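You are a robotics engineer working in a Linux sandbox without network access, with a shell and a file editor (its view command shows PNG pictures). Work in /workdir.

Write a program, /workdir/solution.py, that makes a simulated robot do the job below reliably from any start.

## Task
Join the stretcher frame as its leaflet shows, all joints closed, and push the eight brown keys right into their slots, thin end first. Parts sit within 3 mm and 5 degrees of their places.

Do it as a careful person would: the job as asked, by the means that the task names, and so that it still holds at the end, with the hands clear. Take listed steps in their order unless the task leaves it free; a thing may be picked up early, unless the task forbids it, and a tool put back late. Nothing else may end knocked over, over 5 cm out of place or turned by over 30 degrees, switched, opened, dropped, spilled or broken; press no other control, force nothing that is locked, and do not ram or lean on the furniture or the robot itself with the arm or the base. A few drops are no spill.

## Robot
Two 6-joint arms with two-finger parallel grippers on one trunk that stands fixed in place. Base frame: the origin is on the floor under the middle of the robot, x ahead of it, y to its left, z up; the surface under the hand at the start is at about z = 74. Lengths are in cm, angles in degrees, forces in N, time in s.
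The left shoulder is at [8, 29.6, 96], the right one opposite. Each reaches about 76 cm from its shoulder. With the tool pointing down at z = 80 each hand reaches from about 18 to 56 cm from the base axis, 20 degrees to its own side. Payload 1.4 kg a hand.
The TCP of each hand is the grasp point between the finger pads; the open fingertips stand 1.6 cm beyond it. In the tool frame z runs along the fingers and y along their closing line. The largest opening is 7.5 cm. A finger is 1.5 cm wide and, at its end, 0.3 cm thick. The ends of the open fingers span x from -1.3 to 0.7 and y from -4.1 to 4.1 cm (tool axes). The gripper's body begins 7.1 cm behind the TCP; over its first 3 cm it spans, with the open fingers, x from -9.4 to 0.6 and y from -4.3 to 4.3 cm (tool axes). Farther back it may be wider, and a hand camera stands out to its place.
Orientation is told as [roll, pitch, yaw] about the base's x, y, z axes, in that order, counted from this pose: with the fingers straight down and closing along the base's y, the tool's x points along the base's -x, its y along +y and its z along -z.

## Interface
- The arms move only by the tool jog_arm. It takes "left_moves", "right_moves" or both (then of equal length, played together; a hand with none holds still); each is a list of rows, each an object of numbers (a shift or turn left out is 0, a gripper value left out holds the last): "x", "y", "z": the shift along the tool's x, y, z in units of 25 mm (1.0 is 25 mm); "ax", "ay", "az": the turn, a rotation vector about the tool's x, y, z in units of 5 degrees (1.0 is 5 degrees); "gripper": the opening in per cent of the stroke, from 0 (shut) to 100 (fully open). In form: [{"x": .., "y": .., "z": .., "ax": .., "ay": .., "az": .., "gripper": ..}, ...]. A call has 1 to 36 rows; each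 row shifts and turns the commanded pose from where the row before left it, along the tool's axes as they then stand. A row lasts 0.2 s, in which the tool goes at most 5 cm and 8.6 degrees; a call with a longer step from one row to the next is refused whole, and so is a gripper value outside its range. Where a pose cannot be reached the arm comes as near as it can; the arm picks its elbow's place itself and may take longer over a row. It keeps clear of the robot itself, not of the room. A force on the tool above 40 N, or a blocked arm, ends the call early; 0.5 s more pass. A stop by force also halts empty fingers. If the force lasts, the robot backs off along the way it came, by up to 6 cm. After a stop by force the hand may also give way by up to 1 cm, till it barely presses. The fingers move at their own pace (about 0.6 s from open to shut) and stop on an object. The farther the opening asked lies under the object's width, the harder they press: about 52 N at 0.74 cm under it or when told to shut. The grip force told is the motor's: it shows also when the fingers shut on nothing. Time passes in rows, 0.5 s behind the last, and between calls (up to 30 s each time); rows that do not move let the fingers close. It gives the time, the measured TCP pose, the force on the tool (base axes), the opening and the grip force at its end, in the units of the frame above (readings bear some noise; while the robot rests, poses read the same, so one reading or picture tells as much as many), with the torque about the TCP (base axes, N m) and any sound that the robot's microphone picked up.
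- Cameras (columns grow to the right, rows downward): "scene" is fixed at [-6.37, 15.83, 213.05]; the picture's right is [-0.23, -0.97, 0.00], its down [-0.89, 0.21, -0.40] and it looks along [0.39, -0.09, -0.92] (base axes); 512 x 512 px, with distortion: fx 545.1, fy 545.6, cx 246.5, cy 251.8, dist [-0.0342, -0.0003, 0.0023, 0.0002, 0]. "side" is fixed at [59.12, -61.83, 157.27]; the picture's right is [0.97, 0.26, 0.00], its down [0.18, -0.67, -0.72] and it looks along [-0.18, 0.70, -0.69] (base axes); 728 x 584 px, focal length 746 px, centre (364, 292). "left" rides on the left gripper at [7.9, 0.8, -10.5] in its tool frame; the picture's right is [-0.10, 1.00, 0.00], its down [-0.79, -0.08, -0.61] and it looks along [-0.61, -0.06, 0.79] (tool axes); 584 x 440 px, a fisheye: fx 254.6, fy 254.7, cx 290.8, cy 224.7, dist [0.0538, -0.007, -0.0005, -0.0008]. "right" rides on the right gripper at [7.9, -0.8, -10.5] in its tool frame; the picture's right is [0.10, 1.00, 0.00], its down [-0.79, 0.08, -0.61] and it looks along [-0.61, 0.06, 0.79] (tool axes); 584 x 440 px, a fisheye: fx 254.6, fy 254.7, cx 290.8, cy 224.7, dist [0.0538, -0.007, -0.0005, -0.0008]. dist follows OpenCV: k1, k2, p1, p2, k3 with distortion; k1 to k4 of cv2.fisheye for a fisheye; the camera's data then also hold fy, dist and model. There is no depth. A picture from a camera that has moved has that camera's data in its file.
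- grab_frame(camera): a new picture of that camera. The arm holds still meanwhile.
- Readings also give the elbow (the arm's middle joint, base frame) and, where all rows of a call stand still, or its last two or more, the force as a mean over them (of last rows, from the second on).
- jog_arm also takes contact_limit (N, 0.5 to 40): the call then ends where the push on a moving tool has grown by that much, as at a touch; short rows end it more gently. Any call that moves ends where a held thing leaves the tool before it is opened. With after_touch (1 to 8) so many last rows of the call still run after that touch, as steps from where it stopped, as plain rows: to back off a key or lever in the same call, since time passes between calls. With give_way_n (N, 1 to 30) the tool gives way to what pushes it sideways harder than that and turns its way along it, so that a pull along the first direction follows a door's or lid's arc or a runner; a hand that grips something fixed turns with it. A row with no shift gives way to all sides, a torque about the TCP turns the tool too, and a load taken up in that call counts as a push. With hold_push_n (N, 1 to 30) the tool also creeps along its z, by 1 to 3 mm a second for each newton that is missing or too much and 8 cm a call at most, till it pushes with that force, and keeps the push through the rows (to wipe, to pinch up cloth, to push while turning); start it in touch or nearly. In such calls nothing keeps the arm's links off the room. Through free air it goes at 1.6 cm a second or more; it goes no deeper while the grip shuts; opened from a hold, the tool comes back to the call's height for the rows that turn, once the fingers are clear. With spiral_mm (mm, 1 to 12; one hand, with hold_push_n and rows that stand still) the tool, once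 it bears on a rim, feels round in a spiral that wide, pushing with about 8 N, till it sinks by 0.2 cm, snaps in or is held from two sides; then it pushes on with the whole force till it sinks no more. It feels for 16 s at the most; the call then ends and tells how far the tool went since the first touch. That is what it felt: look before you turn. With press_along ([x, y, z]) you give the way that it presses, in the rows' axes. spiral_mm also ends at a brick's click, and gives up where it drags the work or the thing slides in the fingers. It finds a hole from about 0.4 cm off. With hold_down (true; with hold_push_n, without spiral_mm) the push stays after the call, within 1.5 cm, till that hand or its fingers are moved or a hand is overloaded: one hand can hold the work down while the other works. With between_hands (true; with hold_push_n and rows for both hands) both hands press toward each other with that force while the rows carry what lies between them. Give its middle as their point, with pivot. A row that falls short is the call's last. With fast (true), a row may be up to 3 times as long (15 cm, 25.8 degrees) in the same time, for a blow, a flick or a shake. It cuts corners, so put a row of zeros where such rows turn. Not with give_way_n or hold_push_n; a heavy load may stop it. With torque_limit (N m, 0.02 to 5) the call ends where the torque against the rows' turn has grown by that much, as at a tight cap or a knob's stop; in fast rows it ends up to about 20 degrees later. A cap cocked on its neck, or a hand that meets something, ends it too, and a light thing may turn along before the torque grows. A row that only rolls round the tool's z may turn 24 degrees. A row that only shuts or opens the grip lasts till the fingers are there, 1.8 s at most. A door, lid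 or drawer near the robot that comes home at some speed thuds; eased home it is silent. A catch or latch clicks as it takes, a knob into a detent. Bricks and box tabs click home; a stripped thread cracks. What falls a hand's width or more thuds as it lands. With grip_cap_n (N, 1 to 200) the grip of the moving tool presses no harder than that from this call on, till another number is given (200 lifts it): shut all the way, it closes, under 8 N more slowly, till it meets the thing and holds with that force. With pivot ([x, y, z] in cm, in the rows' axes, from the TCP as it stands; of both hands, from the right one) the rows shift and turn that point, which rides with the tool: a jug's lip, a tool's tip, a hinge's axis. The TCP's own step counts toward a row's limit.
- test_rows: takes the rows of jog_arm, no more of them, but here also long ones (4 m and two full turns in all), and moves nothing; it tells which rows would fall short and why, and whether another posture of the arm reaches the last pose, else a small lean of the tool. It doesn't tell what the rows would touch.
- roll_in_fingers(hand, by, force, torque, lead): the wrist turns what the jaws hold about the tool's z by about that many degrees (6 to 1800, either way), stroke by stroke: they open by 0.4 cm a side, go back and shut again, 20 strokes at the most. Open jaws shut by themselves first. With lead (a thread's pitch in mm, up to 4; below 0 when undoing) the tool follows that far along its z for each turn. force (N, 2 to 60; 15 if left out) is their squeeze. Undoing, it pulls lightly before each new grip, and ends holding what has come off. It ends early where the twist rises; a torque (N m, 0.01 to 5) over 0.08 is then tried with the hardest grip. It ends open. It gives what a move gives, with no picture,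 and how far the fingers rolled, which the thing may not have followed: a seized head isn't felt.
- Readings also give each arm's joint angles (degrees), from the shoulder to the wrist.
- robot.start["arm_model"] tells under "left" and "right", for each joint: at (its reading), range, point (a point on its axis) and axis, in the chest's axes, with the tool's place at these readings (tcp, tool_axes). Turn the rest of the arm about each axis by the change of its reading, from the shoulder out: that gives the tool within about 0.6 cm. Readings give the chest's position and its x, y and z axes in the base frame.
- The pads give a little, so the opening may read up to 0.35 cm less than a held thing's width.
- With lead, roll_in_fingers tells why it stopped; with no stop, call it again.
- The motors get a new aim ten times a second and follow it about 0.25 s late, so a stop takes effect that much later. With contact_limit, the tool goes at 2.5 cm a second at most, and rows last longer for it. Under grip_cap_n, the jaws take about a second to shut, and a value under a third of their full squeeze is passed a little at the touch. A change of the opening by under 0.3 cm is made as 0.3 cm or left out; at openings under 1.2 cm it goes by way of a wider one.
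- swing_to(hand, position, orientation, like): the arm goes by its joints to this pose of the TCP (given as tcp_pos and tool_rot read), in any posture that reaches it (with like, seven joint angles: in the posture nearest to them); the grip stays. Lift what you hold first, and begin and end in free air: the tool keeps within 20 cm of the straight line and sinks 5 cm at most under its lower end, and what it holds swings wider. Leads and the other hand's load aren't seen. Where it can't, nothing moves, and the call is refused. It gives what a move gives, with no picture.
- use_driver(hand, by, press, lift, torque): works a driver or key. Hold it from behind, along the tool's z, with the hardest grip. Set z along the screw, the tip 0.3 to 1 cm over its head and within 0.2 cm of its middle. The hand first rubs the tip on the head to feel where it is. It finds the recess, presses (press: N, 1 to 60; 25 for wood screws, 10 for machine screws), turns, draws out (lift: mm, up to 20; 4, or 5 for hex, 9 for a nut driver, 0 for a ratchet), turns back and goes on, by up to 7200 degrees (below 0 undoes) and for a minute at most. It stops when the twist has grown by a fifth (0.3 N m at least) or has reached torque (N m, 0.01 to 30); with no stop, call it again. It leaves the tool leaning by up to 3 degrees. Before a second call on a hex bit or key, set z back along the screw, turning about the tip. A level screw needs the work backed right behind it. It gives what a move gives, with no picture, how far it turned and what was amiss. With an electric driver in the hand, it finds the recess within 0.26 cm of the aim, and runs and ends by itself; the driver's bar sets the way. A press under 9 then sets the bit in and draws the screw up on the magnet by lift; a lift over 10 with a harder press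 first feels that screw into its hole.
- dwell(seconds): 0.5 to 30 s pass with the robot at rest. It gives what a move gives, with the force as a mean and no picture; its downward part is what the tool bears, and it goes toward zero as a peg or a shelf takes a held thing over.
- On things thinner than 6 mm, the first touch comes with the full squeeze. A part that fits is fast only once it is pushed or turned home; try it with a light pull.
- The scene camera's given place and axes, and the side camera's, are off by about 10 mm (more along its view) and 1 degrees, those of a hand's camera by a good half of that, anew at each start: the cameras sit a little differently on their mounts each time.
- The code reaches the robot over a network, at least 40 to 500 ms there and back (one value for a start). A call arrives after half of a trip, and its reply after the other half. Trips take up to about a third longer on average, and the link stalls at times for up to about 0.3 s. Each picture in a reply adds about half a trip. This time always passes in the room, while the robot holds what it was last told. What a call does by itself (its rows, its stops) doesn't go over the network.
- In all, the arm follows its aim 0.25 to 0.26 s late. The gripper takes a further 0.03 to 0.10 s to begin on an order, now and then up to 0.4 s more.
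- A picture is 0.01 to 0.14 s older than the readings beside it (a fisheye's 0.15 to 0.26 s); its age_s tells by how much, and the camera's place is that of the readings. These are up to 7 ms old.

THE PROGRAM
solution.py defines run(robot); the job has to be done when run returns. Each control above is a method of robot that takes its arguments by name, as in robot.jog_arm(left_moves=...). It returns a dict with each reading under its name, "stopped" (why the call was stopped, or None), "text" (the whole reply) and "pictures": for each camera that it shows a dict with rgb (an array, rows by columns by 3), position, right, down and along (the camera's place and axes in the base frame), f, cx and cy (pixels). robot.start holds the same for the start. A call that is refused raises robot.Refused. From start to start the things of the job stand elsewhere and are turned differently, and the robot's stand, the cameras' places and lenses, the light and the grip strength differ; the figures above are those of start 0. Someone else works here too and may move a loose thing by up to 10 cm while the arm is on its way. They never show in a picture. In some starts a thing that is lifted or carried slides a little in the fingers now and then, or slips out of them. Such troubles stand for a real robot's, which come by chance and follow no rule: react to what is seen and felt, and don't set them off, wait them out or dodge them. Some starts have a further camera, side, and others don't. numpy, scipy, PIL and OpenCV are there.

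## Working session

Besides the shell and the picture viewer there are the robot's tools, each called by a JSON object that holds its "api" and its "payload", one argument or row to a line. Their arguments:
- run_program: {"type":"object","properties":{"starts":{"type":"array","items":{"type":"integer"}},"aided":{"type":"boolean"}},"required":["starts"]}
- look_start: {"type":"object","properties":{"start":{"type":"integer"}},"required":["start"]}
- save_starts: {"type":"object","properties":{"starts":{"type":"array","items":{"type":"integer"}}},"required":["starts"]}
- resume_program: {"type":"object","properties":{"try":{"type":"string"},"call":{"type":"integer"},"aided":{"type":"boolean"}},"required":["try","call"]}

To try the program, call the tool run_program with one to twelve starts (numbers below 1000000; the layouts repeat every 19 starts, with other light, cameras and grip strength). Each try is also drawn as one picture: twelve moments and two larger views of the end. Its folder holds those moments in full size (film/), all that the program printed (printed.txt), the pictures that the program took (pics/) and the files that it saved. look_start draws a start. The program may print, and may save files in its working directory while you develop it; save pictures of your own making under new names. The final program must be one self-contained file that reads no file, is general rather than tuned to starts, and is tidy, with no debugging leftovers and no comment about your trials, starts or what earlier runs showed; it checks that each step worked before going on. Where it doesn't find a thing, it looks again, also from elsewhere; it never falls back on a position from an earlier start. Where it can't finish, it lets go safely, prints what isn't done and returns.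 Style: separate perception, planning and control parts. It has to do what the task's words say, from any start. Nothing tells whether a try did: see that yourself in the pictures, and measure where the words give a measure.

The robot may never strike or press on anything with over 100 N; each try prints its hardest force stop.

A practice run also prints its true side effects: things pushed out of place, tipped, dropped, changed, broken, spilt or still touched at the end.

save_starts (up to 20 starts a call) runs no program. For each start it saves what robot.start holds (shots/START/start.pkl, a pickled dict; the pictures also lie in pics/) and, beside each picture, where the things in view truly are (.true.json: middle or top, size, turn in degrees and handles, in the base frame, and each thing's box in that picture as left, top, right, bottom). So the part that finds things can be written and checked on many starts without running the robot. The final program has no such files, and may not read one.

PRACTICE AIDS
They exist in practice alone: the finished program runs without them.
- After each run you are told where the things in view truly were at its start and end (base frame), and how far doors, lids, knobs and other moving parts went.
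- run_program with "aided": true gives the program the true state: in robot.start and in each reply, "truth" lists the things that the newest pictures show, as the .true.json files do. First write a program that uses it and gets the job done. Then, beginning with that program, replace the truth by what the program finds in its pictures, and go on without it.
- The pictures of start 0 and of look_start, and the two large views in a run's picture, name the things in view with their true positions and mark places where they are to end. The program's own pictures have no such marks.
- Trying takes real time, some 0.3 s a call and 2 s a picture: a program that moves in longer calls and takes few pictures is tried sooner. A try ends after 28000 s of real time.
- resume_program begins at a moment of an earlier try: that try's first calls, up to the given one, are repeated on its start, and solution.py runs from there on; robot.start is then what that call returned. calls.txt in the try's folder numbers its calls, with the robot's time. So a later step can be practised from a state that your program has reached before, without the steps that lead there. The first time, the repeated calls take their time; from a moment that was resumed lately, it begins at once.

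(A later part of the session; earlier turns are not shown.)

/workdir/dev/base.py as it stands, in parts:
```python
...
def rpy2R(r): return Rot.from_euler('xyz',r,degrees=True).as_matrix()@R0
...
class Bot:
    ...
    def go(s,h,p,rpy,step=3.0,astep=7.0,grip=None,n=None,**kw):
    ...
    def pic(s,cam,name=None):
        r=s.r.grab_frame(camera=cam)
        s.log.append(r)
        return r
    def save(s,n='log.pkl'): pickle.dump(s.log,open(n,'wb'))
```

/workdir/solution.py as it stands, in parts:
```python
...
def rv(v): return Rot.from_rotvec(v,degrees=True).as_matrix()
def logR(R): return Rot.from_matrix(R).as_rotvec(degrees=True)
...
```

```bash
cd /workdir; ls -R runs/003_start14 | head -80; head -c 5000 runs/003_start14/printed.txt; cat runs/003_start14/calls.txt | cut -c1-200
```

```text
runs/003_start14:
calls.txt
film
film.png
log.pkl
pics
printed.txt
solution.py

runs/003_start14/film:
00_0s.png
01_5s.png
02_5s.png
03_11s.png
04_18s.png
05_18s.png
06_23s.png
07_23s.png
08_29s.png
09_29s.png
10_29s.png
11_30s.png

runs/003_start14/pics:
000_left.json
000_left.png
000_right.json
000_right.png
000_scene.json
000_scene.png
000_side.json
000_side.png
004_left.json
004_left.png
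007_left.json
007_left.png
009_left.json
009_left.png
011_left.json
011_left.png
014_left.json
014_left.png
016_left.json
016_left.png
019_left.json
019_left.png
022_left.json
022_left.png
024_right.json
024_right.png
027_right.json
027_right.png
028_scene.json
028_scene.png
029_side.json
029_side.png
/workdir/runs/003_start14 ['.link', 'solution.py', 'printed.txt', 'pics'] True
['Refused', 'start']
[{"name": "stamped stretcher bar", "centre": [62.6, 10.1, 75.7], "size": [40.0, 3.2, 3.4], "yaw": -92.0, "tilt": 0, "foot_top_z": [74.0, 77.4]}, {"name": "long stretcher bar", "centre": [31.0, 9.9, 75.7], "size": [40.0, 3.2, 3.4], "yaw": 92.0, "tilt": 0, "foot_top_z": [74.0, 77.4]}, {"name": "short stretcher bar", "centre": [47.4, -0.1, 75.7], "size": [3.2, 18.0, 3.4], "yaw": 63.0, "tilt": 0, "foot_top_z": [74.0, 77.4]}, {"name": "short stretcher bar", "centre": [45.4, 30.0, 75.7], "size": [3.2, 18.0, 3.4], "yaw": 121.0, "tilt": 0, "foot_top_z": [74.0, 77.4]}, {"name": "cross brace", "centre": [48.4, 19.1, 75.7], "size": [2.6, 18.0, 3.4], "yaw": -100.0, "tilt": 0, "foot_top_z": [74.0, 77.4]}, {"name": "canvas key", "centre": [39.8, -18.7, 75.9], "size": [1.8, 5.0, 0.5], "yaw": -174.0, "tilt": 0, "foot_top_z": [75.7, 76.2]}, {"name": "canvas key", "centre": [40.7, -26.7, 75.9], "size": [1.8, 5.0, 0.5], "yaw": -174.0, "tilt": 0, "foot_top_z": [75.7, 76.2]}, {"name": "canvas key", "centre": [45.0, -18.2, 75.9], "size": [1.8, 5.0, 0.5], "yaw": -174.0, "tilt": 0, "foot_top_z": [75.7, 76.2]}, {"name": "canvas key", "centre": [45.9, -26.1, 75.9], "size": [1.8, 5.0, 0.5], "yaw": -174.0, "tilt": 0, "foot_top_z": [75.7, 76.2]}, {"name": "canvas key", "centre": [50.2, -17.6, 75.9], "size": [1.8, 5.0, 0.5], "yaw": -174.0, "tilt": 0, "foot_top_z": [75.7, 76.2]}, {"name": "canvas key", "centre":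 [51.1, -25.5, 75.9], "size": [1.8, 5.0, 0.5], "yaw": -174.0, "tilt": 0, "foot_top_z": [75.7, 76.2]}, {"name": "canvas key", "centre": [55.3, -17.0, 75.9], "size": [1.8, 5.0, 0.5], "yaw": -174.0, "tilt": 0, "foot_top_z": [75.7, 76.2]}, {"name": "canvas key", "centre": [56.2, -24.9, 75.9], "size": [1.8, 5.0, 0.5], "yaw": -174.0, "tilt": 0, "foot_top_z": [75.7, 76.2]}, {"name": "key rest", "centre": [48.1, -22.3, 74.8], "size": [15.0, 22.0, 1.7], "yaw": -84.0, "tilt": 0, "foot_top_z": [74.0, 75.7]}, {"name": "green small tube", "centre": [49.4, -45.4, 75.4], "size": [10.6, 3.5, 2.5], "yaw": -90.0, "tilt": 7, "foot_top_z": [73.5, 77.3]}, {"name": "black small tube", "centre": [54.6, -45.4, 75.4], "size": [10.6, 3.5, 2.5], "yaw": -90.0, "tilt": 7, "foot_top_z": [73.5, 77.3]}]
left cmd [45. 12. 97.] [0. 0. 0.] err [-2.29 -0.7  -0.44] [-0.7 -1.3 -0. ] F [3.3, -0.5, -0.2] t 1.6 pics []
clock: 1.6
left_tcp_pos: [42.71, 11.3, 96.56]
left_tool_rot: [-0.7, -1.3, 0.0]
left_ft_force: [3.3, -0.5, -0.2]
left_ft_torque: [-0.01, -0.01, 0.02]
left_grip_width: 7.5
left_grip_force: 0.0
left_joint angles: [24.4, 42.6, 0.0, 49.1, 86.8, 89.9, 24.4]
left_elbow: [24.1, 21.79, 115.4]
left hand out of reach, approached as far as the arm can: row 5 (row 5: joint 4 at its end (1 is at the shoulder); short by 2.8 cm and 1.0 degrees)
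right_tcp_pos: [34.89, -18.77, 96.71]
right_tool_rot: [-0.1, -0.4, 0.3]
right_ft_force: [0.0, -0.1, 0.8]
right_ft_torque: [0.0, 0.0, 0.02]
right_grip_width: 7.5
right_grip_force: 0.0
right_joint angles: [18.8, 17.1, 0.0, 87.7, 74.8, 90.2, 18.5]
right_elbow: [15.19, -26.89, 121.2]
left joints allow a turn about the tool's z of: [20.0, -90.0]
chest position: [0.01, -0.02, 95.99]
chest axes: [[1.0, 0.0, 0.0], [0.0, 1.0, 0.0], [0.0, 0.0, 1.0]]
dict_keys(['stopped', 'text', 'clock', 'left_tcp_pos', 'left_tool_rot', 'left_ft_force', 'left_ft_torque', 'left_grip_width', 'left_grip_force', 'left_joint angles', 'left_elbow', 'left hand out of reach, approached as far as the arm can', 'right_tcp_pos', 'right_tool_rot', 'right_ft_force', 'right_ft_torque', 'right_grip_width', 'right_grip_force', 'right_joint angles', 'right_elbow', "left joints allow a turn about the tool's z of", 'chest position', 'chest axes', 'truth', 'pictures'])
left cmd [45. 12. 97.] [0. 0. 0.] err [-2.37 -0.67 -0.48] [-0.6 -1.1 -0. ] F [1.0, -0.8, -0.3] t 3.0 pics []
left cmd [45. 12. 97.] [0. 0. 0.] err [-2.37 -0.67 -0.48] [-0.6 -1.1 -0. ] F [1.7, -0.7, 0.4] t 4.3 pics []
taken
dict_keys(['stopped', 'text', 'taken', 'truth', 'pictures'])
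left cmd [60. 18. 95.] [0. 0. 0.] err [-16.52  -6.35   1.51] [-1.1 -1.9  0.2] F [-3.5, 1.6, -0.3] t 5.5 pics []
left cmd [60.  5. 95.] [0. 0. 0.] err [-16.61   5.75   1.42] [-1.1 -2.2 -0. ] F [-3.3, 1.4, -0.9] t 6.7 pics []
left cmd [48. 10. 82.] [0. 0. 0.] err [-16.85   5.82   1.08] [-0.5 -0.8 -0.1] F [2.1, 0.0, -1.5] t 9.0 pics []
left cmd [52. 25. 82.] [0. 0. 0.] err [-16.82   5.81   1.08] [-0.3 -1.3  0.2] F [-0.7, 0.5, -0.4] t 11.2 pics []
left cmd [52. -3. 82.] [0. 0. 0.] err [-16.86   5.69   1.25] [-0.9 -1.1 -0.2] F [-2.3, 2.2, -0.1] t 14.2 pics []
left cmd [47. 10. 82.] [  0.   0. -90.] err [-16.9    5.86   1.  ] [-0.3 -0.6  0.1] F [1.8, -1.4, -0.5] t 17.8 pics []
left cmd [47. 10. 82.] [ 0.  0. 70.] err [-16.92   5.82   0.99] [-0.7 -0.9 -0.1] F [1.6, -0.8, -0.3] t 23.4 pics []
right cmd [ 45. -22.  84.] [0. 0. 0.] err [-0.14  0.05  0.11] [-0.3  0.1 -0.1] F [-1.7, -0.9, 0.0] t 25.5 pics []
right cmd [ 47. -16.  81.] [  0.   0. -81 1.6 s jog_arm
2 3.0 s jog_arm
3 4.3 s jog_arm
4 4.5 s grab_frame
5 5.5 s jog_arm
6 5.7 s grab_frame
7 6.7 s jog_arm
8 6.9 s grab_frame
9 9.0 s jog_arm
10 9.2 s grab_frame
11 11.2 s jog_arm
12 11.4 s grab_frame
13 14.2 s jog_arm
14 14.4 s grab_frame
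15 17.8 s jog_arm
16 18.0 s grab_frame
17 23.4 s jog_arm
18 23.6 s grab_frame
19 25.5 s jog_arm
20 25.7 s grab_frame
21 28.9 s jog_arm
22 29.1 s grab_frame
23 29.4 s grab_frame
24 29.7 s grab_frame
```

View /workdir/runs/003_start14/film.png

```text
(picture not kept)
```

```bash
cd /workdir; cat > dev/kin.py <<'E'
class Kin:
    def __init__(s,m,chest):
        s.at=np.array(m['at']); s.rng=np.array(m['range']); s.pt=np.array(m['point'])+chest; s.ax=np.array(m['axis'])
        s.tcp=np.array(m['tcp'])+chest; s.R=np.array(m['tool_axes']).T
        s.j=[i for i in range(7) if np.any(s.ax[i])]
    def fk(s,q):
        R=np.eye(3);t=np.zeros(3);A=[];P=[]
        for i in s.j:
            A.append(R@s.ax[i]);P.append(R@s.pt[i]+t)
            r=cv2.Rodrigues(s.ax[i]/np.linalg.norm(s.ax[i])*np.radians(q[i]-s.at[i]))[0]
            t=R@(s.pt[i]-r@s.pt[i])+t; R=R@r
        return R@s.tcp+t,R@s.R,np.array(A),np.array(P)
    def ik(s,p,R,q0=None,lim=False):
        q=np.array(s.at if q0 is None else q0,float)
        for it in range(60):
            t,Q,A,P=s.fk(q)
            e=np.r_[p-t,20*cv2.Rodrigues(R@Q.T)[0].ravel()]
            if np.linalg.norm(e)<1e-3: return q
            J=np.vstack([np.cross(A,t-P).T,20*A.T])
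            d=np.linalg.solve(J.T@J+0.5*np.eye(6),J.T@e)
            d=np.degrees(d); d*=min(1,20/np.abs(d).max())
            q[s.j]+=d
            q[3]=np.clip(q[3],-7,185)
        return None
    def margin(s,q):
        if q is None: return -99
        return np.min(np.minimum(q-s.rng[:,0],s.rng[:,1]-q)[s.j])
E
cat dev/base.py dev/kin.py > /tmp/lib.py; cd /tmp; cat > t.py <<'E'
from lib import *
d=pickle.load(open('/workdir/shots/0/start.pkl','rb'))
k=Kin(d['arm_model']['left'],np.array(d['chest position']))
for z in (75.7,78,81,85,90,95):
  for pitch in (0,-15,-30,-45,15,30):
    ok=[r for r in range(5,80) if k.margin(k.ik(np.array([6.+r,30,z]),rpy2R([0,pitch,0])))>1]
    print(z,pitch,ok[0] if ok else None,ok[-1] if ok else None)
for r in (20,30,40,45,50,53): print(r,k.ik(np.array([6.+r,30,76]),rpy2R([0,0,0])))
E
python3 t.py
```

```text
75.7 0 6 49
75.7 -15 12 55
75.7 -30 19 61
75.7 -45 25 67
75.7 15 5 42
75.7 30 5 35
78 0 5 48
78 -15 11 55
78 -30 18 61
78 -45 25 67
78 15 5 42
78 30 5 34
81 0 5 48
81 -15 5 54
81 -30 15 61
81 -45 24 67
81 15 5 41
81 30 5 33
85 0 5 47
85 -15 5 53
85 -30 7 60
85 -45 14 66
85 15 5 39
85 30 5 31
90 0 5 45
90 -15 5 52
90 -30 5 58
90 -45 12 65
90 15 5 36
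90 30 5 26
95 0 5 41
95 -15 5 50
95 -30 5 56
95 -45 8 63
95 15 5 29
95 30 6 14
20 [4.65644080e-03 1.85682242e+01 0.00000000e+00 1.41512208e+02
 1.99266708e+01 8.99934094e+01 1.14182545e-02]
30 [2.07049255e-03 3.37046021e+01 0.00000000e+00 1.15349152e+02
 3.09534311e+01 8.99934074e+01 8.83130148e-03]
40 [6.51116323e-04 5.10263374e+01 0.00000000e+00 8.26234351e+01
 4.63573420e+01 8.99934074e+01 7.41195845e-03]
45 [1.56530167e-04 6.28005433e+01 0.00000000e+00 5.95290324e+01
 5.76762461e+01 8.99934078e+01 6.91798399e-03]
50 None
53 None
```

```bash
cd /workdir; cat dev/base.py dev/kin.py > dev/lib0.py; cat > dev/ex2.py <<'E'
def run(robot):
    b=Bot(robot)
    b.go('left',[55,18,95],[0,-40,0]); b.pic('left')
    b.go('left',[66,12,92],[0,-55,-20]); b.pic('left')
    b.go('left',[66,20,92],[0,-55,-10]); b.pic('left')
    b.go('left',[55,10,82],[0,-30,0]); b.pic('left')
    b.go('left',[55,25,81],[0,-30,0]); b.pic('left')
    b.go('left',[59,25,81],[0,-40,0]); b.pic('left')
    b.go('left',[45,25,90],[0,0,0]); 
    b.go('left',[45,19,82],[0,0,-90]); b.pic('left')
    b.go('left',[45,12,82],[0,0,70]); b.pic('left')
    b.go('left',[40,10,90],[0,0,0])
    b.go('left',[30,30,95],[0,0,0])
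    b.go('right',[45,-18,84],[0,0,0]); b.pic('right')
    b.go('right',[47,-19,80],[0,0,0]); b.pic('right')
    b.go('right',[47,-19,80],[0,0,-80]); b.pic('right')
    b.go('right',[47,-19,82],[0,0,90]); b.pic('right')
    b.go('right',[45,-3,82],[0,0,90]); b.pic('right')
    b.go('right',[45,0,82],[0,0,40]); b.pic('right')
    b.go('right',[45,-6,81],[0,0,0]); b.pic('right')
    b.go('right',[57,-6,81],[0,-35,0]); b.pic('right')
    b.go('right',[57,-6,90],[0,-35,0])
    b.go('right',[68,-3,90],[0,-55,15]); b.pic('right')
    b.pic('scene');b.pic('side')
    b.save()
E
cat dev/lib0.py dev/ex2.py > solution.py
```

```text
(no output)
```

{"api": "run_program", "payload": {
  "starts": [14],
  "aided": true
}}

```text
start 14: the program ran to its end; ended at 54 s after 40 calls; force stops 0; side effects: none; picture: runs/004_start14/film.png
truly, at the start (base frame, cm): stamped stretcher bar middle [62.6, 10.1, 75.7], turned -92.0 degrees; long stretcher bar middle [31.0, 9.9, 75.7], turned 92.0 degrees; short stretcher bar middle [47.4, -0.1, 75.7], turned 63.0 degrees; short stretcher bar middle [45.4, 30.0, 75.7], turned 121.0 degrees; cross brace middle [48.4, 19.1, 75.7], turned -100.0 degrees; canvas key middle [39.8, -18.7, 75.9], turned -174.0 degrees; canvas key middle [40.7, -26.7, 75.9], turned -174.0 degrees; canvas key middle [45.0, -18.2, 75.9], turned -174.0 degrees; canvas key middle [45.9, -26.1, 75.9], turned -174.0 degrees; canvas key middle [50.2, -17.6, 75.9], turned -174.0 degrees; canvas key middle [51.1, -25.5, 75.9], turned -174.0 degrees; canvas key middle [55.3, -17.0, 75.9], turned -174.0 degrees; canvas key middle [56.2, -24.9, 75.9], turned -174.0 degrees; key rest middle [48.1, -22.3, 74.8], turned -84.0 degrees; green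 small tube middle [49.4, -45.4, 75.4], turned -90.0 degrees; black small tube middle [54.6, -45.4, 75.4], turned -90.0 degrees
truly, at the end (base frame, cm): stamped stretcher bar middle [62.6, 10.1, 75.7], turned -92.0 degrees; long stretcher bar middle [31.0, 9.9, 75.7], turned 92.0 degrees; short stretcher bar middle [49.6, 8.9, 75.7], turned 58.0 degrees; short stretcher bar middle [45.4, 30.0, 75.7], turned 121.0 degrees; cross brace middle [48.4, 19.1, 75.7], turned -100.0 degrees; canvas key middle [39.8, -18.7, 75.9], turned -174.0 degrees; canvas key middle [40.7, -26.7, 75.9], turned -174.0 degrees; canvas key middle [45.0, -18.2, 75.9], turned -174.0 degrees; canvas key middle [45.9, -26.1, 75.9], turned -174.0 degrees; canvas key middle [50.2, -17.6, 75.9], turned -174.0 degrees; canvas key middle [51.1, -25.5, 75.9], turned -174.0 degrees; canvas key middle [55.3, -17.0, 75.9], turned -174.0 degrees; canvas key middle [56.2, -24.9, 75.9], turned -174.0 degrees; stretcher leaflet middle [81.2, -1.8, 87.3], turned -77.0 degrees; dipper cup middle [34.0, 51.5, 75.7], turned 90.0 degrees; key rest middle [48.1, -22.3, 74.8], turned -84.0 degrees
left cmd [55. 18. 95.] [  0. -40.   0.] err [-0.12  0.08  0.  ] [-0.3  0.2  0.1] F [-1.7, 1.2, -1.1] t 2.5 pics []
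left cmd [66. 12. 92.] [  0. -55. -20.] err [-0.19  0.09 -0.02] [0.  0.2 0.2] F [-3.8, 0.7, -0.5] t 4.6 pics []
left cmd [66. 20. 92.] [ -0. -55. -10.] err [-0.19 -0.06 -0.3 ] [-0.   0.7 -0.3] F [1.5, 0.8, 0.1] t 6.2 pics []
left cmd [55. 10. 82.] [  0. -30.   0.] err [ 0.02 -0.14  0.11] [-0.3 -0.5 -0.4] F [-0.9, 0.5, 0.1] t 8.3 pics []
left cmd [55. 25. 81.] [  0. -30.   0.] err [-0.14  0.03 -0.19] [0.3 0.4 0.2] F [2.2, -0.6, -0.7] t 10.5 pics []
left cmd [59. 25. 81.] [  0. -40.   0.] err [-0.12 -0.01  0.1 ] [-0.2  0.4  0.3] F [-0.6, 0.3, 0.5] t 11.9 pics []
left cmd [45. 25. 90.] [0. 0. 0.] err [-0.03  0.06  0.1 ] [-0.  -0.1 -0.1] F [-2.2, -0.1, -0.2] t 14.0 pics []
left cmd [45. 19. 82.] [  0.   0. -90.] err [-0.14  0.04 -0.07] [0.1 0.5 0.4] F [0.0, 0.0, -0.2] t 17.4 pics []
left cmd [45. 12. 82.] [ 0.  0. 70.] err [-0.06  0.04 -0.09] [-0.1  0.4 -0. ] F [2.3, -0.7, -0.4] t 23.0 pics []
left cmd [40. 10. 90.] [0. 0. 0.] err [ 0.08  0.   -0.12] [-0.3  0.1  0.6] F [1.2, -0.3, -0.1] t 26.1 pics []
left cmd [30. 30. 95.] [0. 0. 0.] err [0.02 0.03 0.01] [ 0.1 -0.1  0.5] F [1.5, -0.1, 0.3] t 28.5 pics []
right cmd [ 45. -18.  84.] [0. 0. 0.] err [-0.06  0.01  0.05] [-0.2  0.  -0.2] F [-2.4, -0.6, 1.2] t 30.3 pics []
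right cmd [ 47. -19.  80.] [0. 0. 0.] err [-0.07 -0.02  0.14] [-0.3  0.1 -0.2] F [-3.1, -0.7, -0.4] t 31.7 pics []
right cmd [ 47. -19.  80.] [  0.   0. -80.] err [-0.17  0.06 -0.06] [-0.1  0.4  0.1] F [1.6, -0.1, -0.9] t 35.0 pics []
right cmd [ 47. -19.  82.] [ 0.  0. 90.] err [-0.15 -0.06 -0.11] [-0.1  0.4 -0.5] F [1.4, 0.5, -1.0] t 41.0 pics []
right cmd [45. -3. 82.] [ 0.  0. 90.] err [0.11 0.12 0.15] [ 0.6 -0.2  0.1] F [-2.2, -2.0, 0.1] t 43.2 pics []
right cmd [45.  0. 82.] [ 0.  0. 40.] err [1.85 0.56 0.05] [ 3.4 -5.5 15.9] F [-2.1, -1.8, -0.5] t 45.5 pics []
right cmd [45. -6. 81.] [0. 0. 0.] err [ 1.61 -0.82  0.04] [ 0.3 -0.4 15.8] F [1.6, 1.9, 1.6] t 47.8 pics []
right cmd [57. -6. 81.] [  0. -35.   0.] err [ 0.8   2.44 -0.18] [ 0.2  0.4 15.3] F [-2.2, -0.7, 0.4] t 49.8 pics []
right cmd [57. -6. 90.] [  0. -35.   0.] err [ 0.81  2.53 -0.22] [ 0.3  0.1 15.3] F [0.0, 0.8, -1.3] t 51.4 pics []
right cmd [68. -3. 90.] [  0. -55.  15.] err [-0.12  5.31  0.91] [ 0.8 -1.6 15.2] F [-1.4, -1.2, 1.0] t 52.9 pics []
```

```bash
cd /workdir; cat runs/004*/printed.txt; ls runs/004*/pics/*.png
```

```text
left cmd [55. 18. 95.] [  0. -40.   0.] err [-0.12  0.08  0.  ] [-0.3  0.2  0.1] F [-1.7, 1.2, -1.1] t 2.5 pics []
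left cmd [66. 12. 92.] [  0. -55. -20.] err [-0.19  0.09 -0.02] [0.  0.2 0.2] F [-3.8, 0.7, -0.5] t 4.6 pics []
left cmd [66. 20. 92.] [ -0. -55. -10.] err [-0.19 -0.06 -0.3 ] [-0.   0.7 -0.3] F [1.5, 0.8, 0.1] t 6.2 pics []
left cmd [55. 10. 82.] [  0. -30.   0.] err [ 0.02 -0.14  0.11] [-0.3 -0.5 -0.4] F [-0.9, 0.5, 0.1] t 8.3 pics []
left cmd [55. 25. 81.] [  0. -30.   0.] err [-0.14  0.03 -0.19] [0.3 0.4 0.2] F [2.2, -0.6, -0.7] t 10.5 pics []
left cmd [59. 25. 81.] [  0. -40.   0.] err [-0.12 -0.01  0.1 ] [-0.2  0.4  0.3] F [-0.6, 0.3, 0.5] t 11.9 pics []
left cmd [45. 25. 90.] [0. 0. 0.] err [-0.03  0.06  0.1 ] [-0.  -0.1 -0.1] F [-2.2, -0.1, -0.2] t 14.0 pics []
left cmd [45. 19. 82.] [  0.   0. -90.] err [-0.14  0.04 -0.07] [0.1 0.5 0.4] F [0.0, 0.0, -0.2] t 17.4 pics []
left cmd [45. 12. 82.] [ 0.  0. 70.] err [-0.06  0.04 -0.09] [-0.1  0.4 -0. ] F [2.3, -0.7, -0.4] t 23.0 pics []
left cmd [40. 10. 90.] [0. 0. 0.] err [ 0.08  0.   -0.12] [-0.3  0.1  0.6] F [1.2, -0.3, -0.1] t 26.1 pics []
left cmd [30. 30. 95.] [0. 0. 0.] err [0.02 0.03 0.01] [ 0.1 -0.1  0.5] F [1.5, -0.1, 0.3] t 28.5 pics []
right cmd [ 45. -18.  84.] [0. 0. 0.] err [-0.06  0.01  0.05] [-0.2  0.  -0.2] F [-2.4, -0.6, 1.2] t 30.3 pics []
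right cmd [ 47. -19.  80.] [0. 0. 0.] err [-0.07 -0.02  0.14] [-0.3  0.1 -0.2] F [-3.1, -0.7, -0.4] t 31.7 pics []
right cmd [ 47. -19.  80.] [  0.   0. -80.] err [-0.17  0.06 -0.06] [-0.1  0.4  0.1] F [1.6, -0.1, -0.9] t 35.0 pics []
right cmd [ 47. -19.  82.] [ 0.  0. 90.] err [-0.15 -0.06 -0.11] [-0.1  0.4 -0.5] F [1.4, 0.5, -1.0] t 41.0 pics []
right cmd [45. -3. 82.] [ 0.  0. 90.] err [0.11 0.12 0.15] [ 0.6 -0.2  0.1] F [-2.2, -2.0, 0.1] t 43.2 pics []
right cmd [45.  0. 82.] [ 0.  0. 40.] err [1.85 0.56 0.05] [ 3.4 -5.5 15.9] F [-2.1, -1.8, -0.5] t 45.5 pics []
right cmd [45. -6. 81.] [0. 0. 0.] err [ 1.61 -0.82  0.04] [ 0.3 -0.4 15.8] F [1.6, 1.9, 1.6] t 47.8 pics []
right cmd [57. -6. 81.] [  0. -35.   0.] err [ 0.8   2.44 -0.18] [ 0.2  0.4 15.3] F [-2.2, -0.7, 0.4] t 49.8 pics []
right cmd [57. -6. 90.] [  0. -35.   0.] err [ 0.81  2.53 -0.22] [ 0.3  0.1 15.3] F [0.0, 0.8, -1.3] t 51.4 pics []
right cmd [68. -3. 90.] [  0. -55.  15.] err [-0.12  5.31  0.91] [ 0.8 -1.6 15.2] F [-1.4, -1.2, 1.0] t 52.9 pics []
runs/004_start14/pics/000_left.png
runs/004_start14/pics/000_right.png
runs/004_start14/pics/000_scene.png
runs/004_start14/pics/000_side.png
runs/004_start14/pics/002_left.png
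runs/004_start14/pics/004_left.png
runs/004_start14/pics/007_left.png
runs/004_start14/pics/009_left.png
runs/004_start14/pics/011_left.png
runs/004_start14/pics/014_left.png
runs/004_start14/pics/018_left.png
runs/004_start14/pics/021_left.png
runs/004_start14/pics/026_right.png
runs/004_start14/pics/028_right.png
runs/004_start14/pics/031_right.png
runs/004_start14/pics/034_right.png
runs/004_start14/pics/036_right.png
runs/004_start14/pics/038_right.png
runs/004_start14/pics/041_right.png
runs/004_start14/pics/043_right.png
runs/004_start14/pics/047_right.png
runs/004_start14/pics/048_scene.png
runs/004_start14/pics/049_side.png
```

```bash
cd /workdir; cat > dev/mont.py <<'E'
import sys,cv2,numpy as np
# usage: mont.py out cols scale files...
out,cols,sc=sys.argv[1],int(sys.argv[2]),float(sys.argv[3])
ims=[]
for f in sys.argv[4:]:
    im=cv2.imread(f); im=cv2.resize(im,None,fx=sc,fy=sc,interpolation=cv2.INTER_CUBIC if sc>1 else cv2.INTER_AREA)
    cv2.putText(im,f.split('/')[-1][:-4],(3,14),0,0.5,(0,255,255),1); ims.append(im)
H=max(i.shape[0] for i in ims);W=max(i.shape[1] for i in ims)
ims=[cv2.copyMakeBorder(i,0,H-i.shape[0],0,W-i.shape[1],0) for i in ims]
while len(ims)%cols: ims.append(np.zeros_like(ims[0]))
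cv2.imwrite(out,np.vstack([np.hstack(ims[i:i+cols]) for i in range(0,len(ims),cols)]))
E
cd runs/004_start14/pics; python3 /workdir/dev/mont.py /workdir/pics/a.png 3 1 004_left.png 007_left.png 009_left.png 011_left.png 014_left.png 018_left.png 021_left.png 026_right.png 028_right.png;  python3 /workdir/dev/mont.py /workdir/pics/b.png 3 1 031_right.png 034_right.png 036_right.png 038_right.png 041_right.png 043_right.png
```

```text
(no output)
```

View /workdir/pics/a.png

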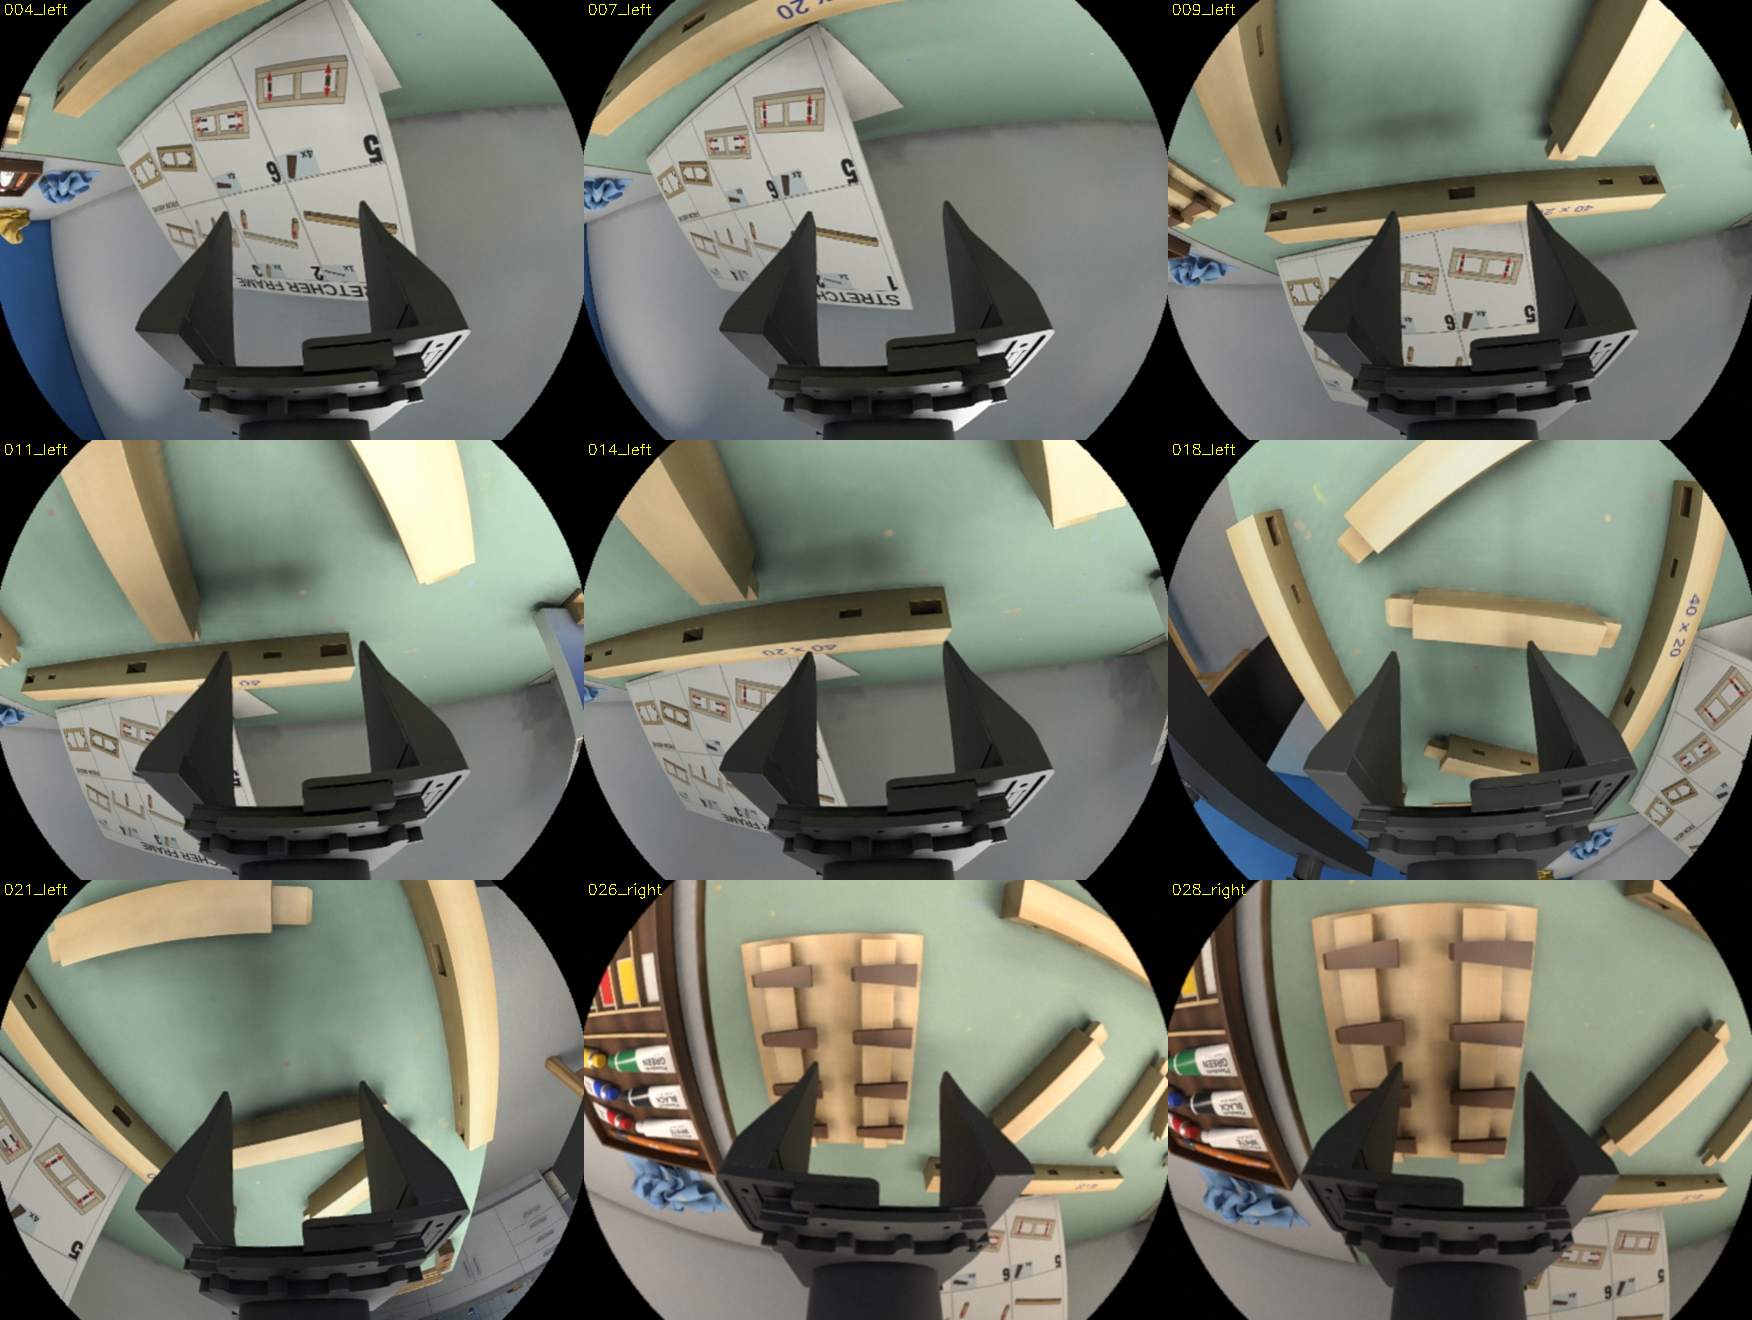

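View /workdir/pics/b.png

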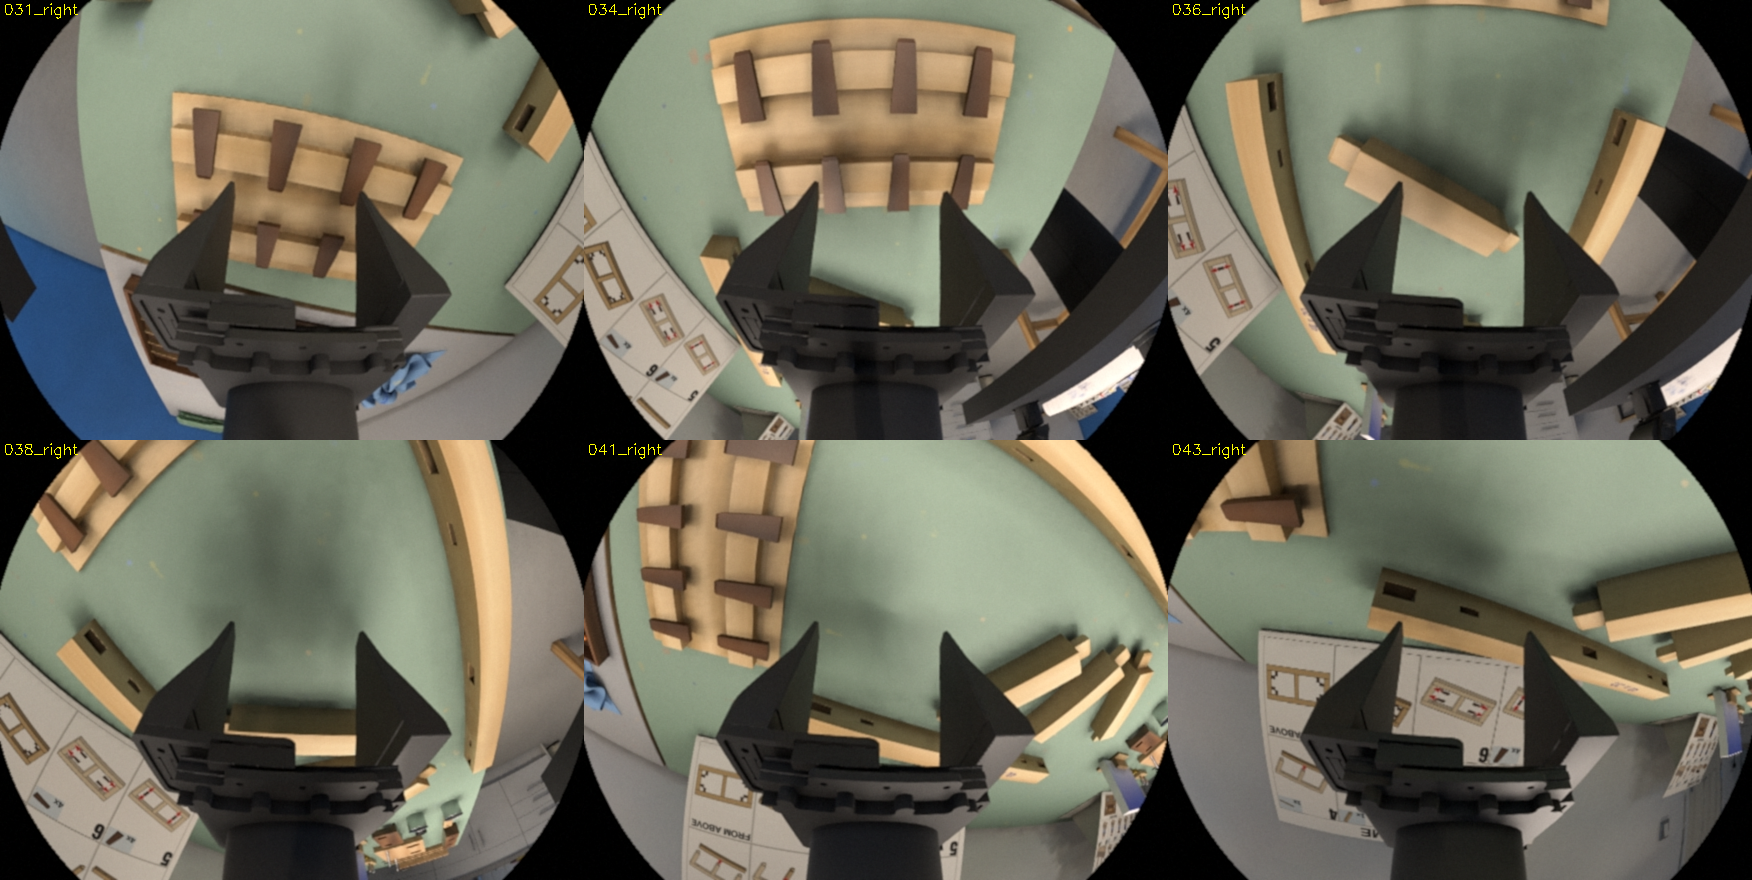

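```bash
cd /workdir; cat > dev/crop.py <<'E'
import sys,cv2,numpy as np
# crop.py out scale cols file:x0,y0,x1,y1 ...
out,sc,cols=sys.argv[1],float(sys.argv[2]),int(sys.argv[3]); ims=[]
for a in sys.argv[4:]:
    f,b=a.split(':'); x0,y0,x1,y1=map(int,b.split(','))
    im=cv2.resize(cv2.imread(f)[y0:y1,x0:x1],None,fx=sc,fy=sc,interpolation=cv2.INTER_CUBIC); ims.append(im)
H=max(i.shape[0] for i in ims);W=max(i.shape[1] for i in ims)
ims=[cv2.copyMakeBorder(i,0,H-i.shape[0],0,W-i.shape[1],0) for i in ims]
while len(ims)%cols: ims.append(np.zeros_like(ims[0]))
cv2.imwrite(out,np.vstack([np.hstack(ims[i:i+cols]) for i in range(0,len(ims),cols)]))
E
P=runs/004_start14/pics; python3 dev/crop.py pics/a.png 5 2 $P/014_left.png:240,135,380,215 $P/021_left.png:200,0,340,80 $P/043_right.png:190,120,330,200 $P/043_right.png:395,110,535,190 $P/034_right.png:210,35,350,125 $P/018_left.png:160,75,300,195 $P/011_left.png:120,140,260,240 $P/018_left.png:380,140,520,230
```

```text
(no output)
```

View /workdir/pics/a.png

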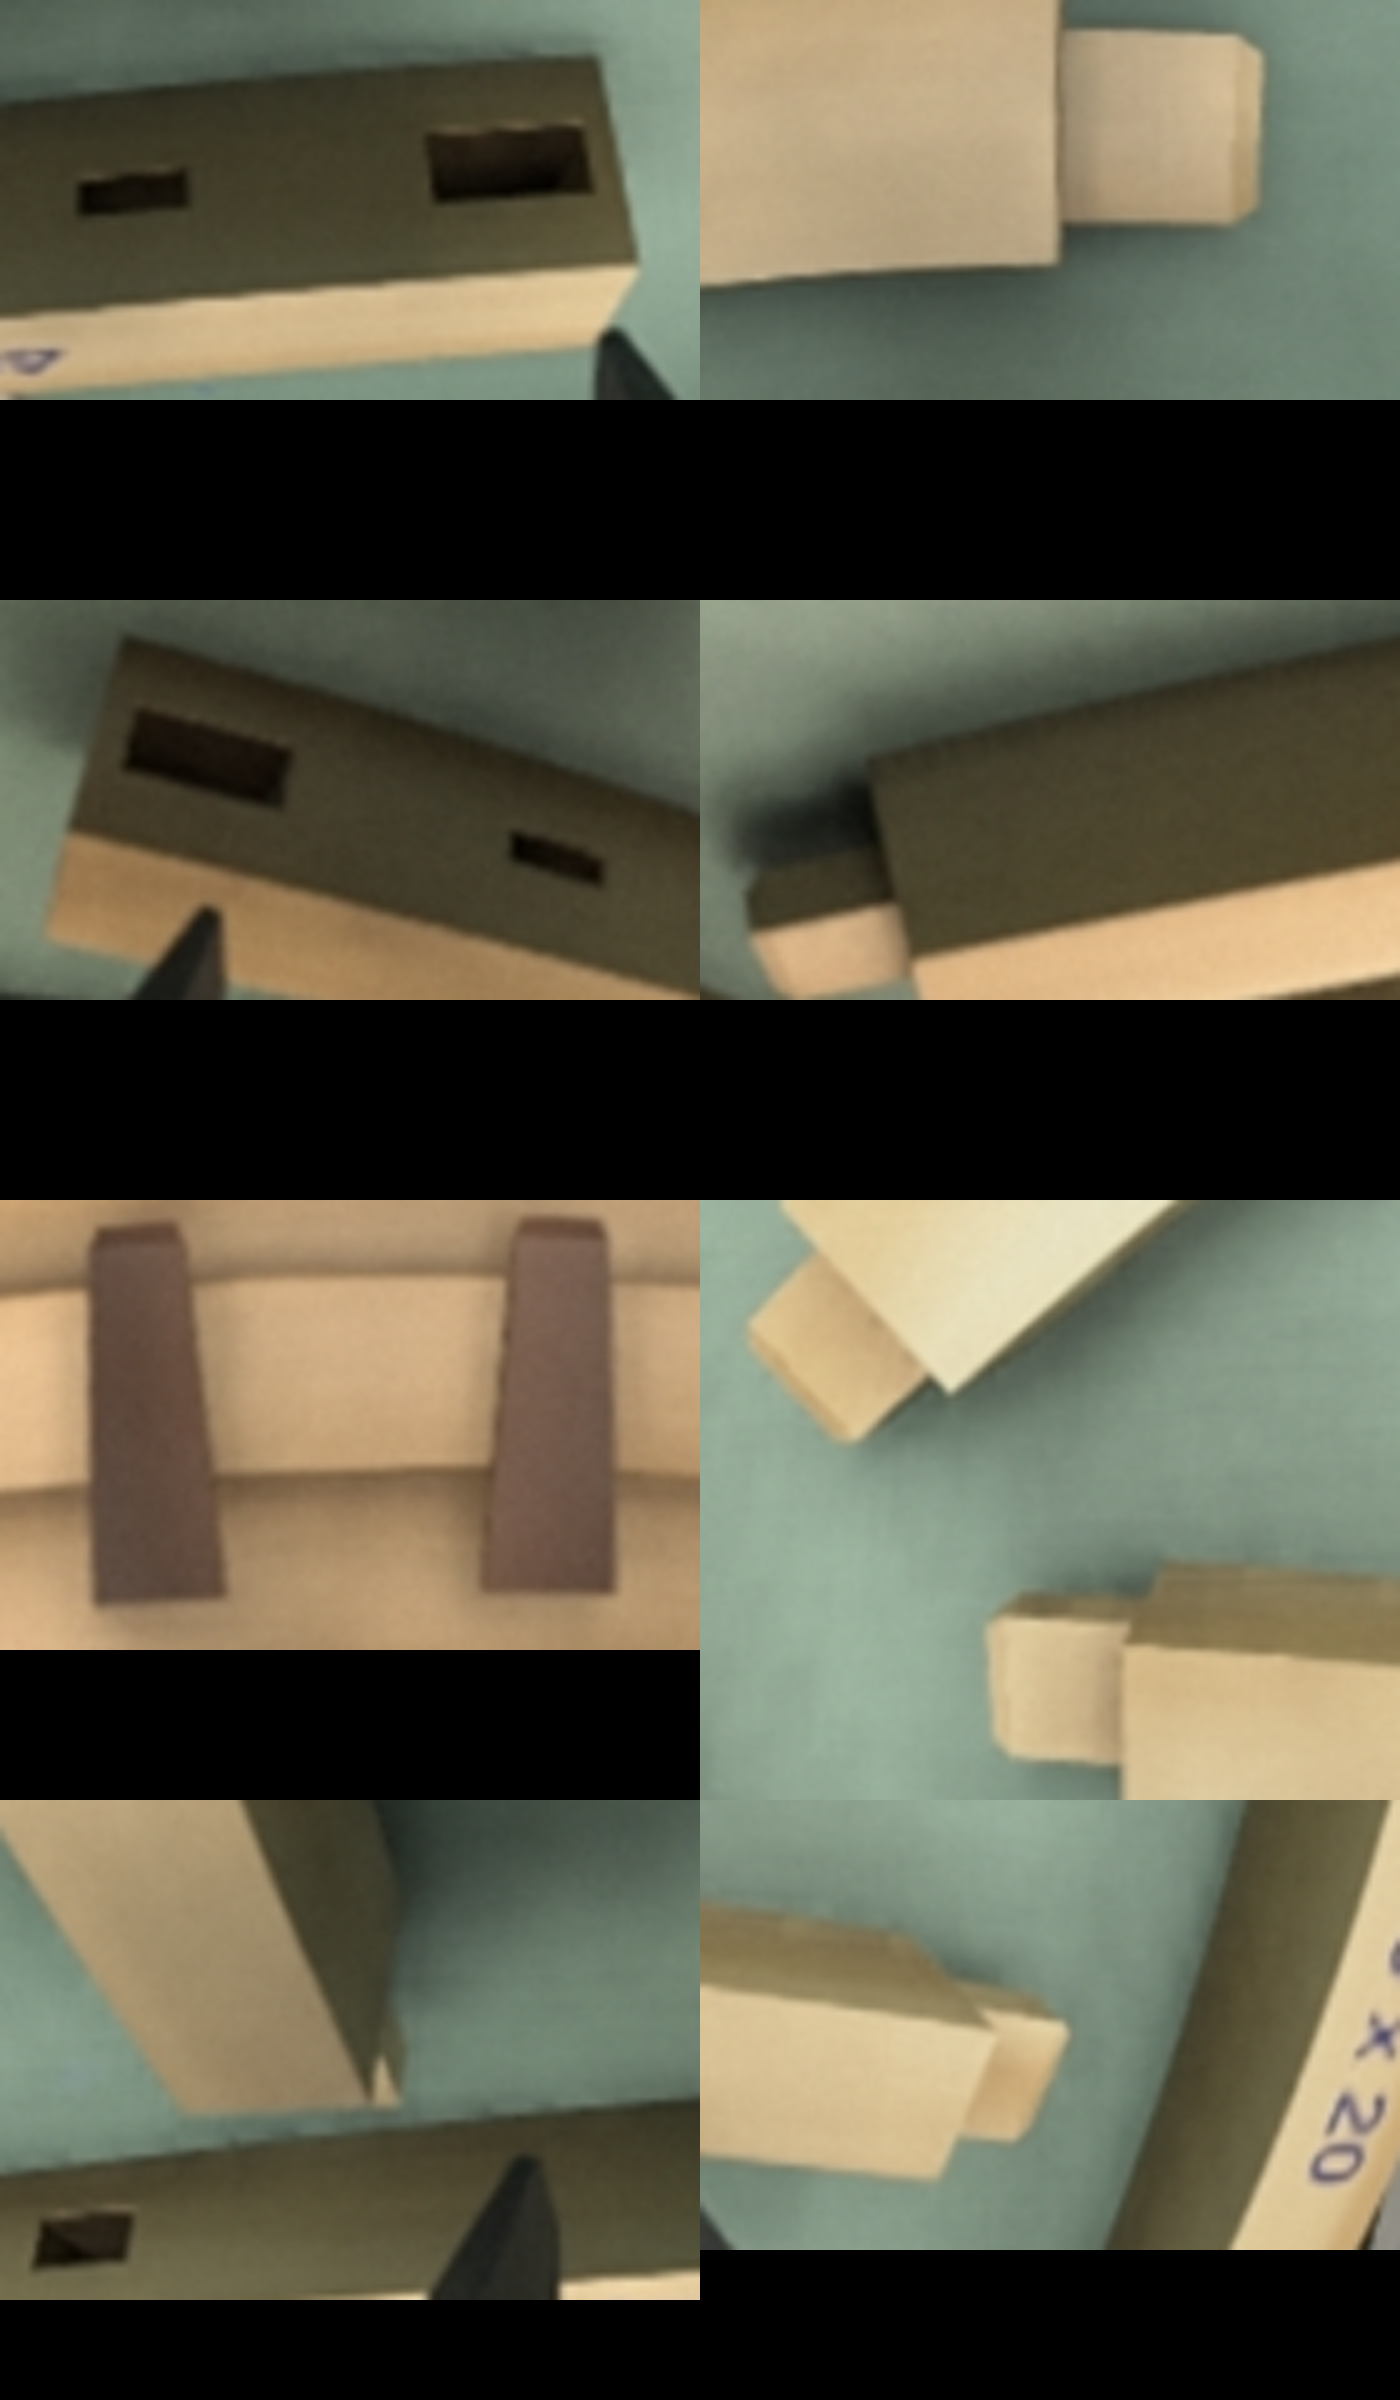

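```bash
cd /workdir; cat > dev/ex3.py <<'E'
def run(robot):
    b=Bot(robot)
    K={h:Kin(robot.start['arm_model'][h],np.array(robot.start['chest position'])) for h in('left','right')}
    def shot(h,tag=''):
        r=robot.grab_frame(camera=h); p=r['pictures'][h]
        b.log.append(dict(hand=h,pic=p,read={k:v for k,v in b.last.items() if k not in('pictures','text','truth')},truth=r.get('truth'),tag=tag,cmd=b.cmd[h]))
    b.log.append(robot.start)
    rng=np.random.default_rng(1)
    b.go('left',[32,22,92],[0,0,0]); b.go('right',[32,-22,92],[0,0,0])
    # look at each other's gripper
    b.go('right',[36,-4,86],[0,0,0],grip=100)
    b.go('left',[39,12,86],[-45,0,0],grip=100)
    b.go('left',[39,12,86],rv([-45,0,0])@rpy2R([0,0,-90]),grip=100); shot('left','grip')
    b.go('right',[36,-4,86],[0,0,0],grip=20,n=4); shot('left','grip')
    b.go('right',[38,-4,86],[0,0,90],grip=100); shot('left','grip')
    b.go('right',[38,-4,86],[0,0,90],grip=20,n=4); shot('left','grip')
    b.go('right',[38,-4,86],[0,0,-60],grip=100); shot('left','grip')
    b.pic('side')
    b.go('left',[32,40,95],[0,0,0],grip=100)
    for g in (0,20,45,70,100):
        b.go('right',[38,-8,82],[0,0,0],grip=g,n=8); shot('right','open')
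    for h,o,oy in (('right','left',-1),('left','right',1)):
        q=np.array(b.last[h+'_joint angles'])
        n=0
        while n<24:
            p=np.array([rng.uniform(28,55),rng.uniform(-20,15) if h=='right' else rng.uniform(0,35),rng.uniform(82,90)])
            az=np.degrees(np.arctan2(p[1]-30*oy,p[0]-6))
            tilt=rng.choice([0,0,15,30])
            R=rv([0,0,az])@rv([0,-tilt,0])@rpy2R([0,0,rng.uniform(-110,110)])
            p0,Ra=b.cmd[h]; w=logR(Ra.T@R); qq=q.copy(); ok=True
            for t in np.linspace(0,1,12):
                qq=K[h].ik(p0+(p-p0)*t,Ra@rv(w*t),qq)
                if K[h].margin(qq)<5 or qq[3]<25: ok=False;break
            if not ok: continue
            q=qq;n+=1
            b.go(h,p,R); shot(h,'cal')
        b.go(h,[30,20*oy,92],[0,0,-oy*10]);b.go(h,[25,45*oy,95],[0,0,0])
    b.pic('scene')
    b.save()
E
cat dev/lib0.py dev/ex3.py > solution.py
```

```text
(no output)
```

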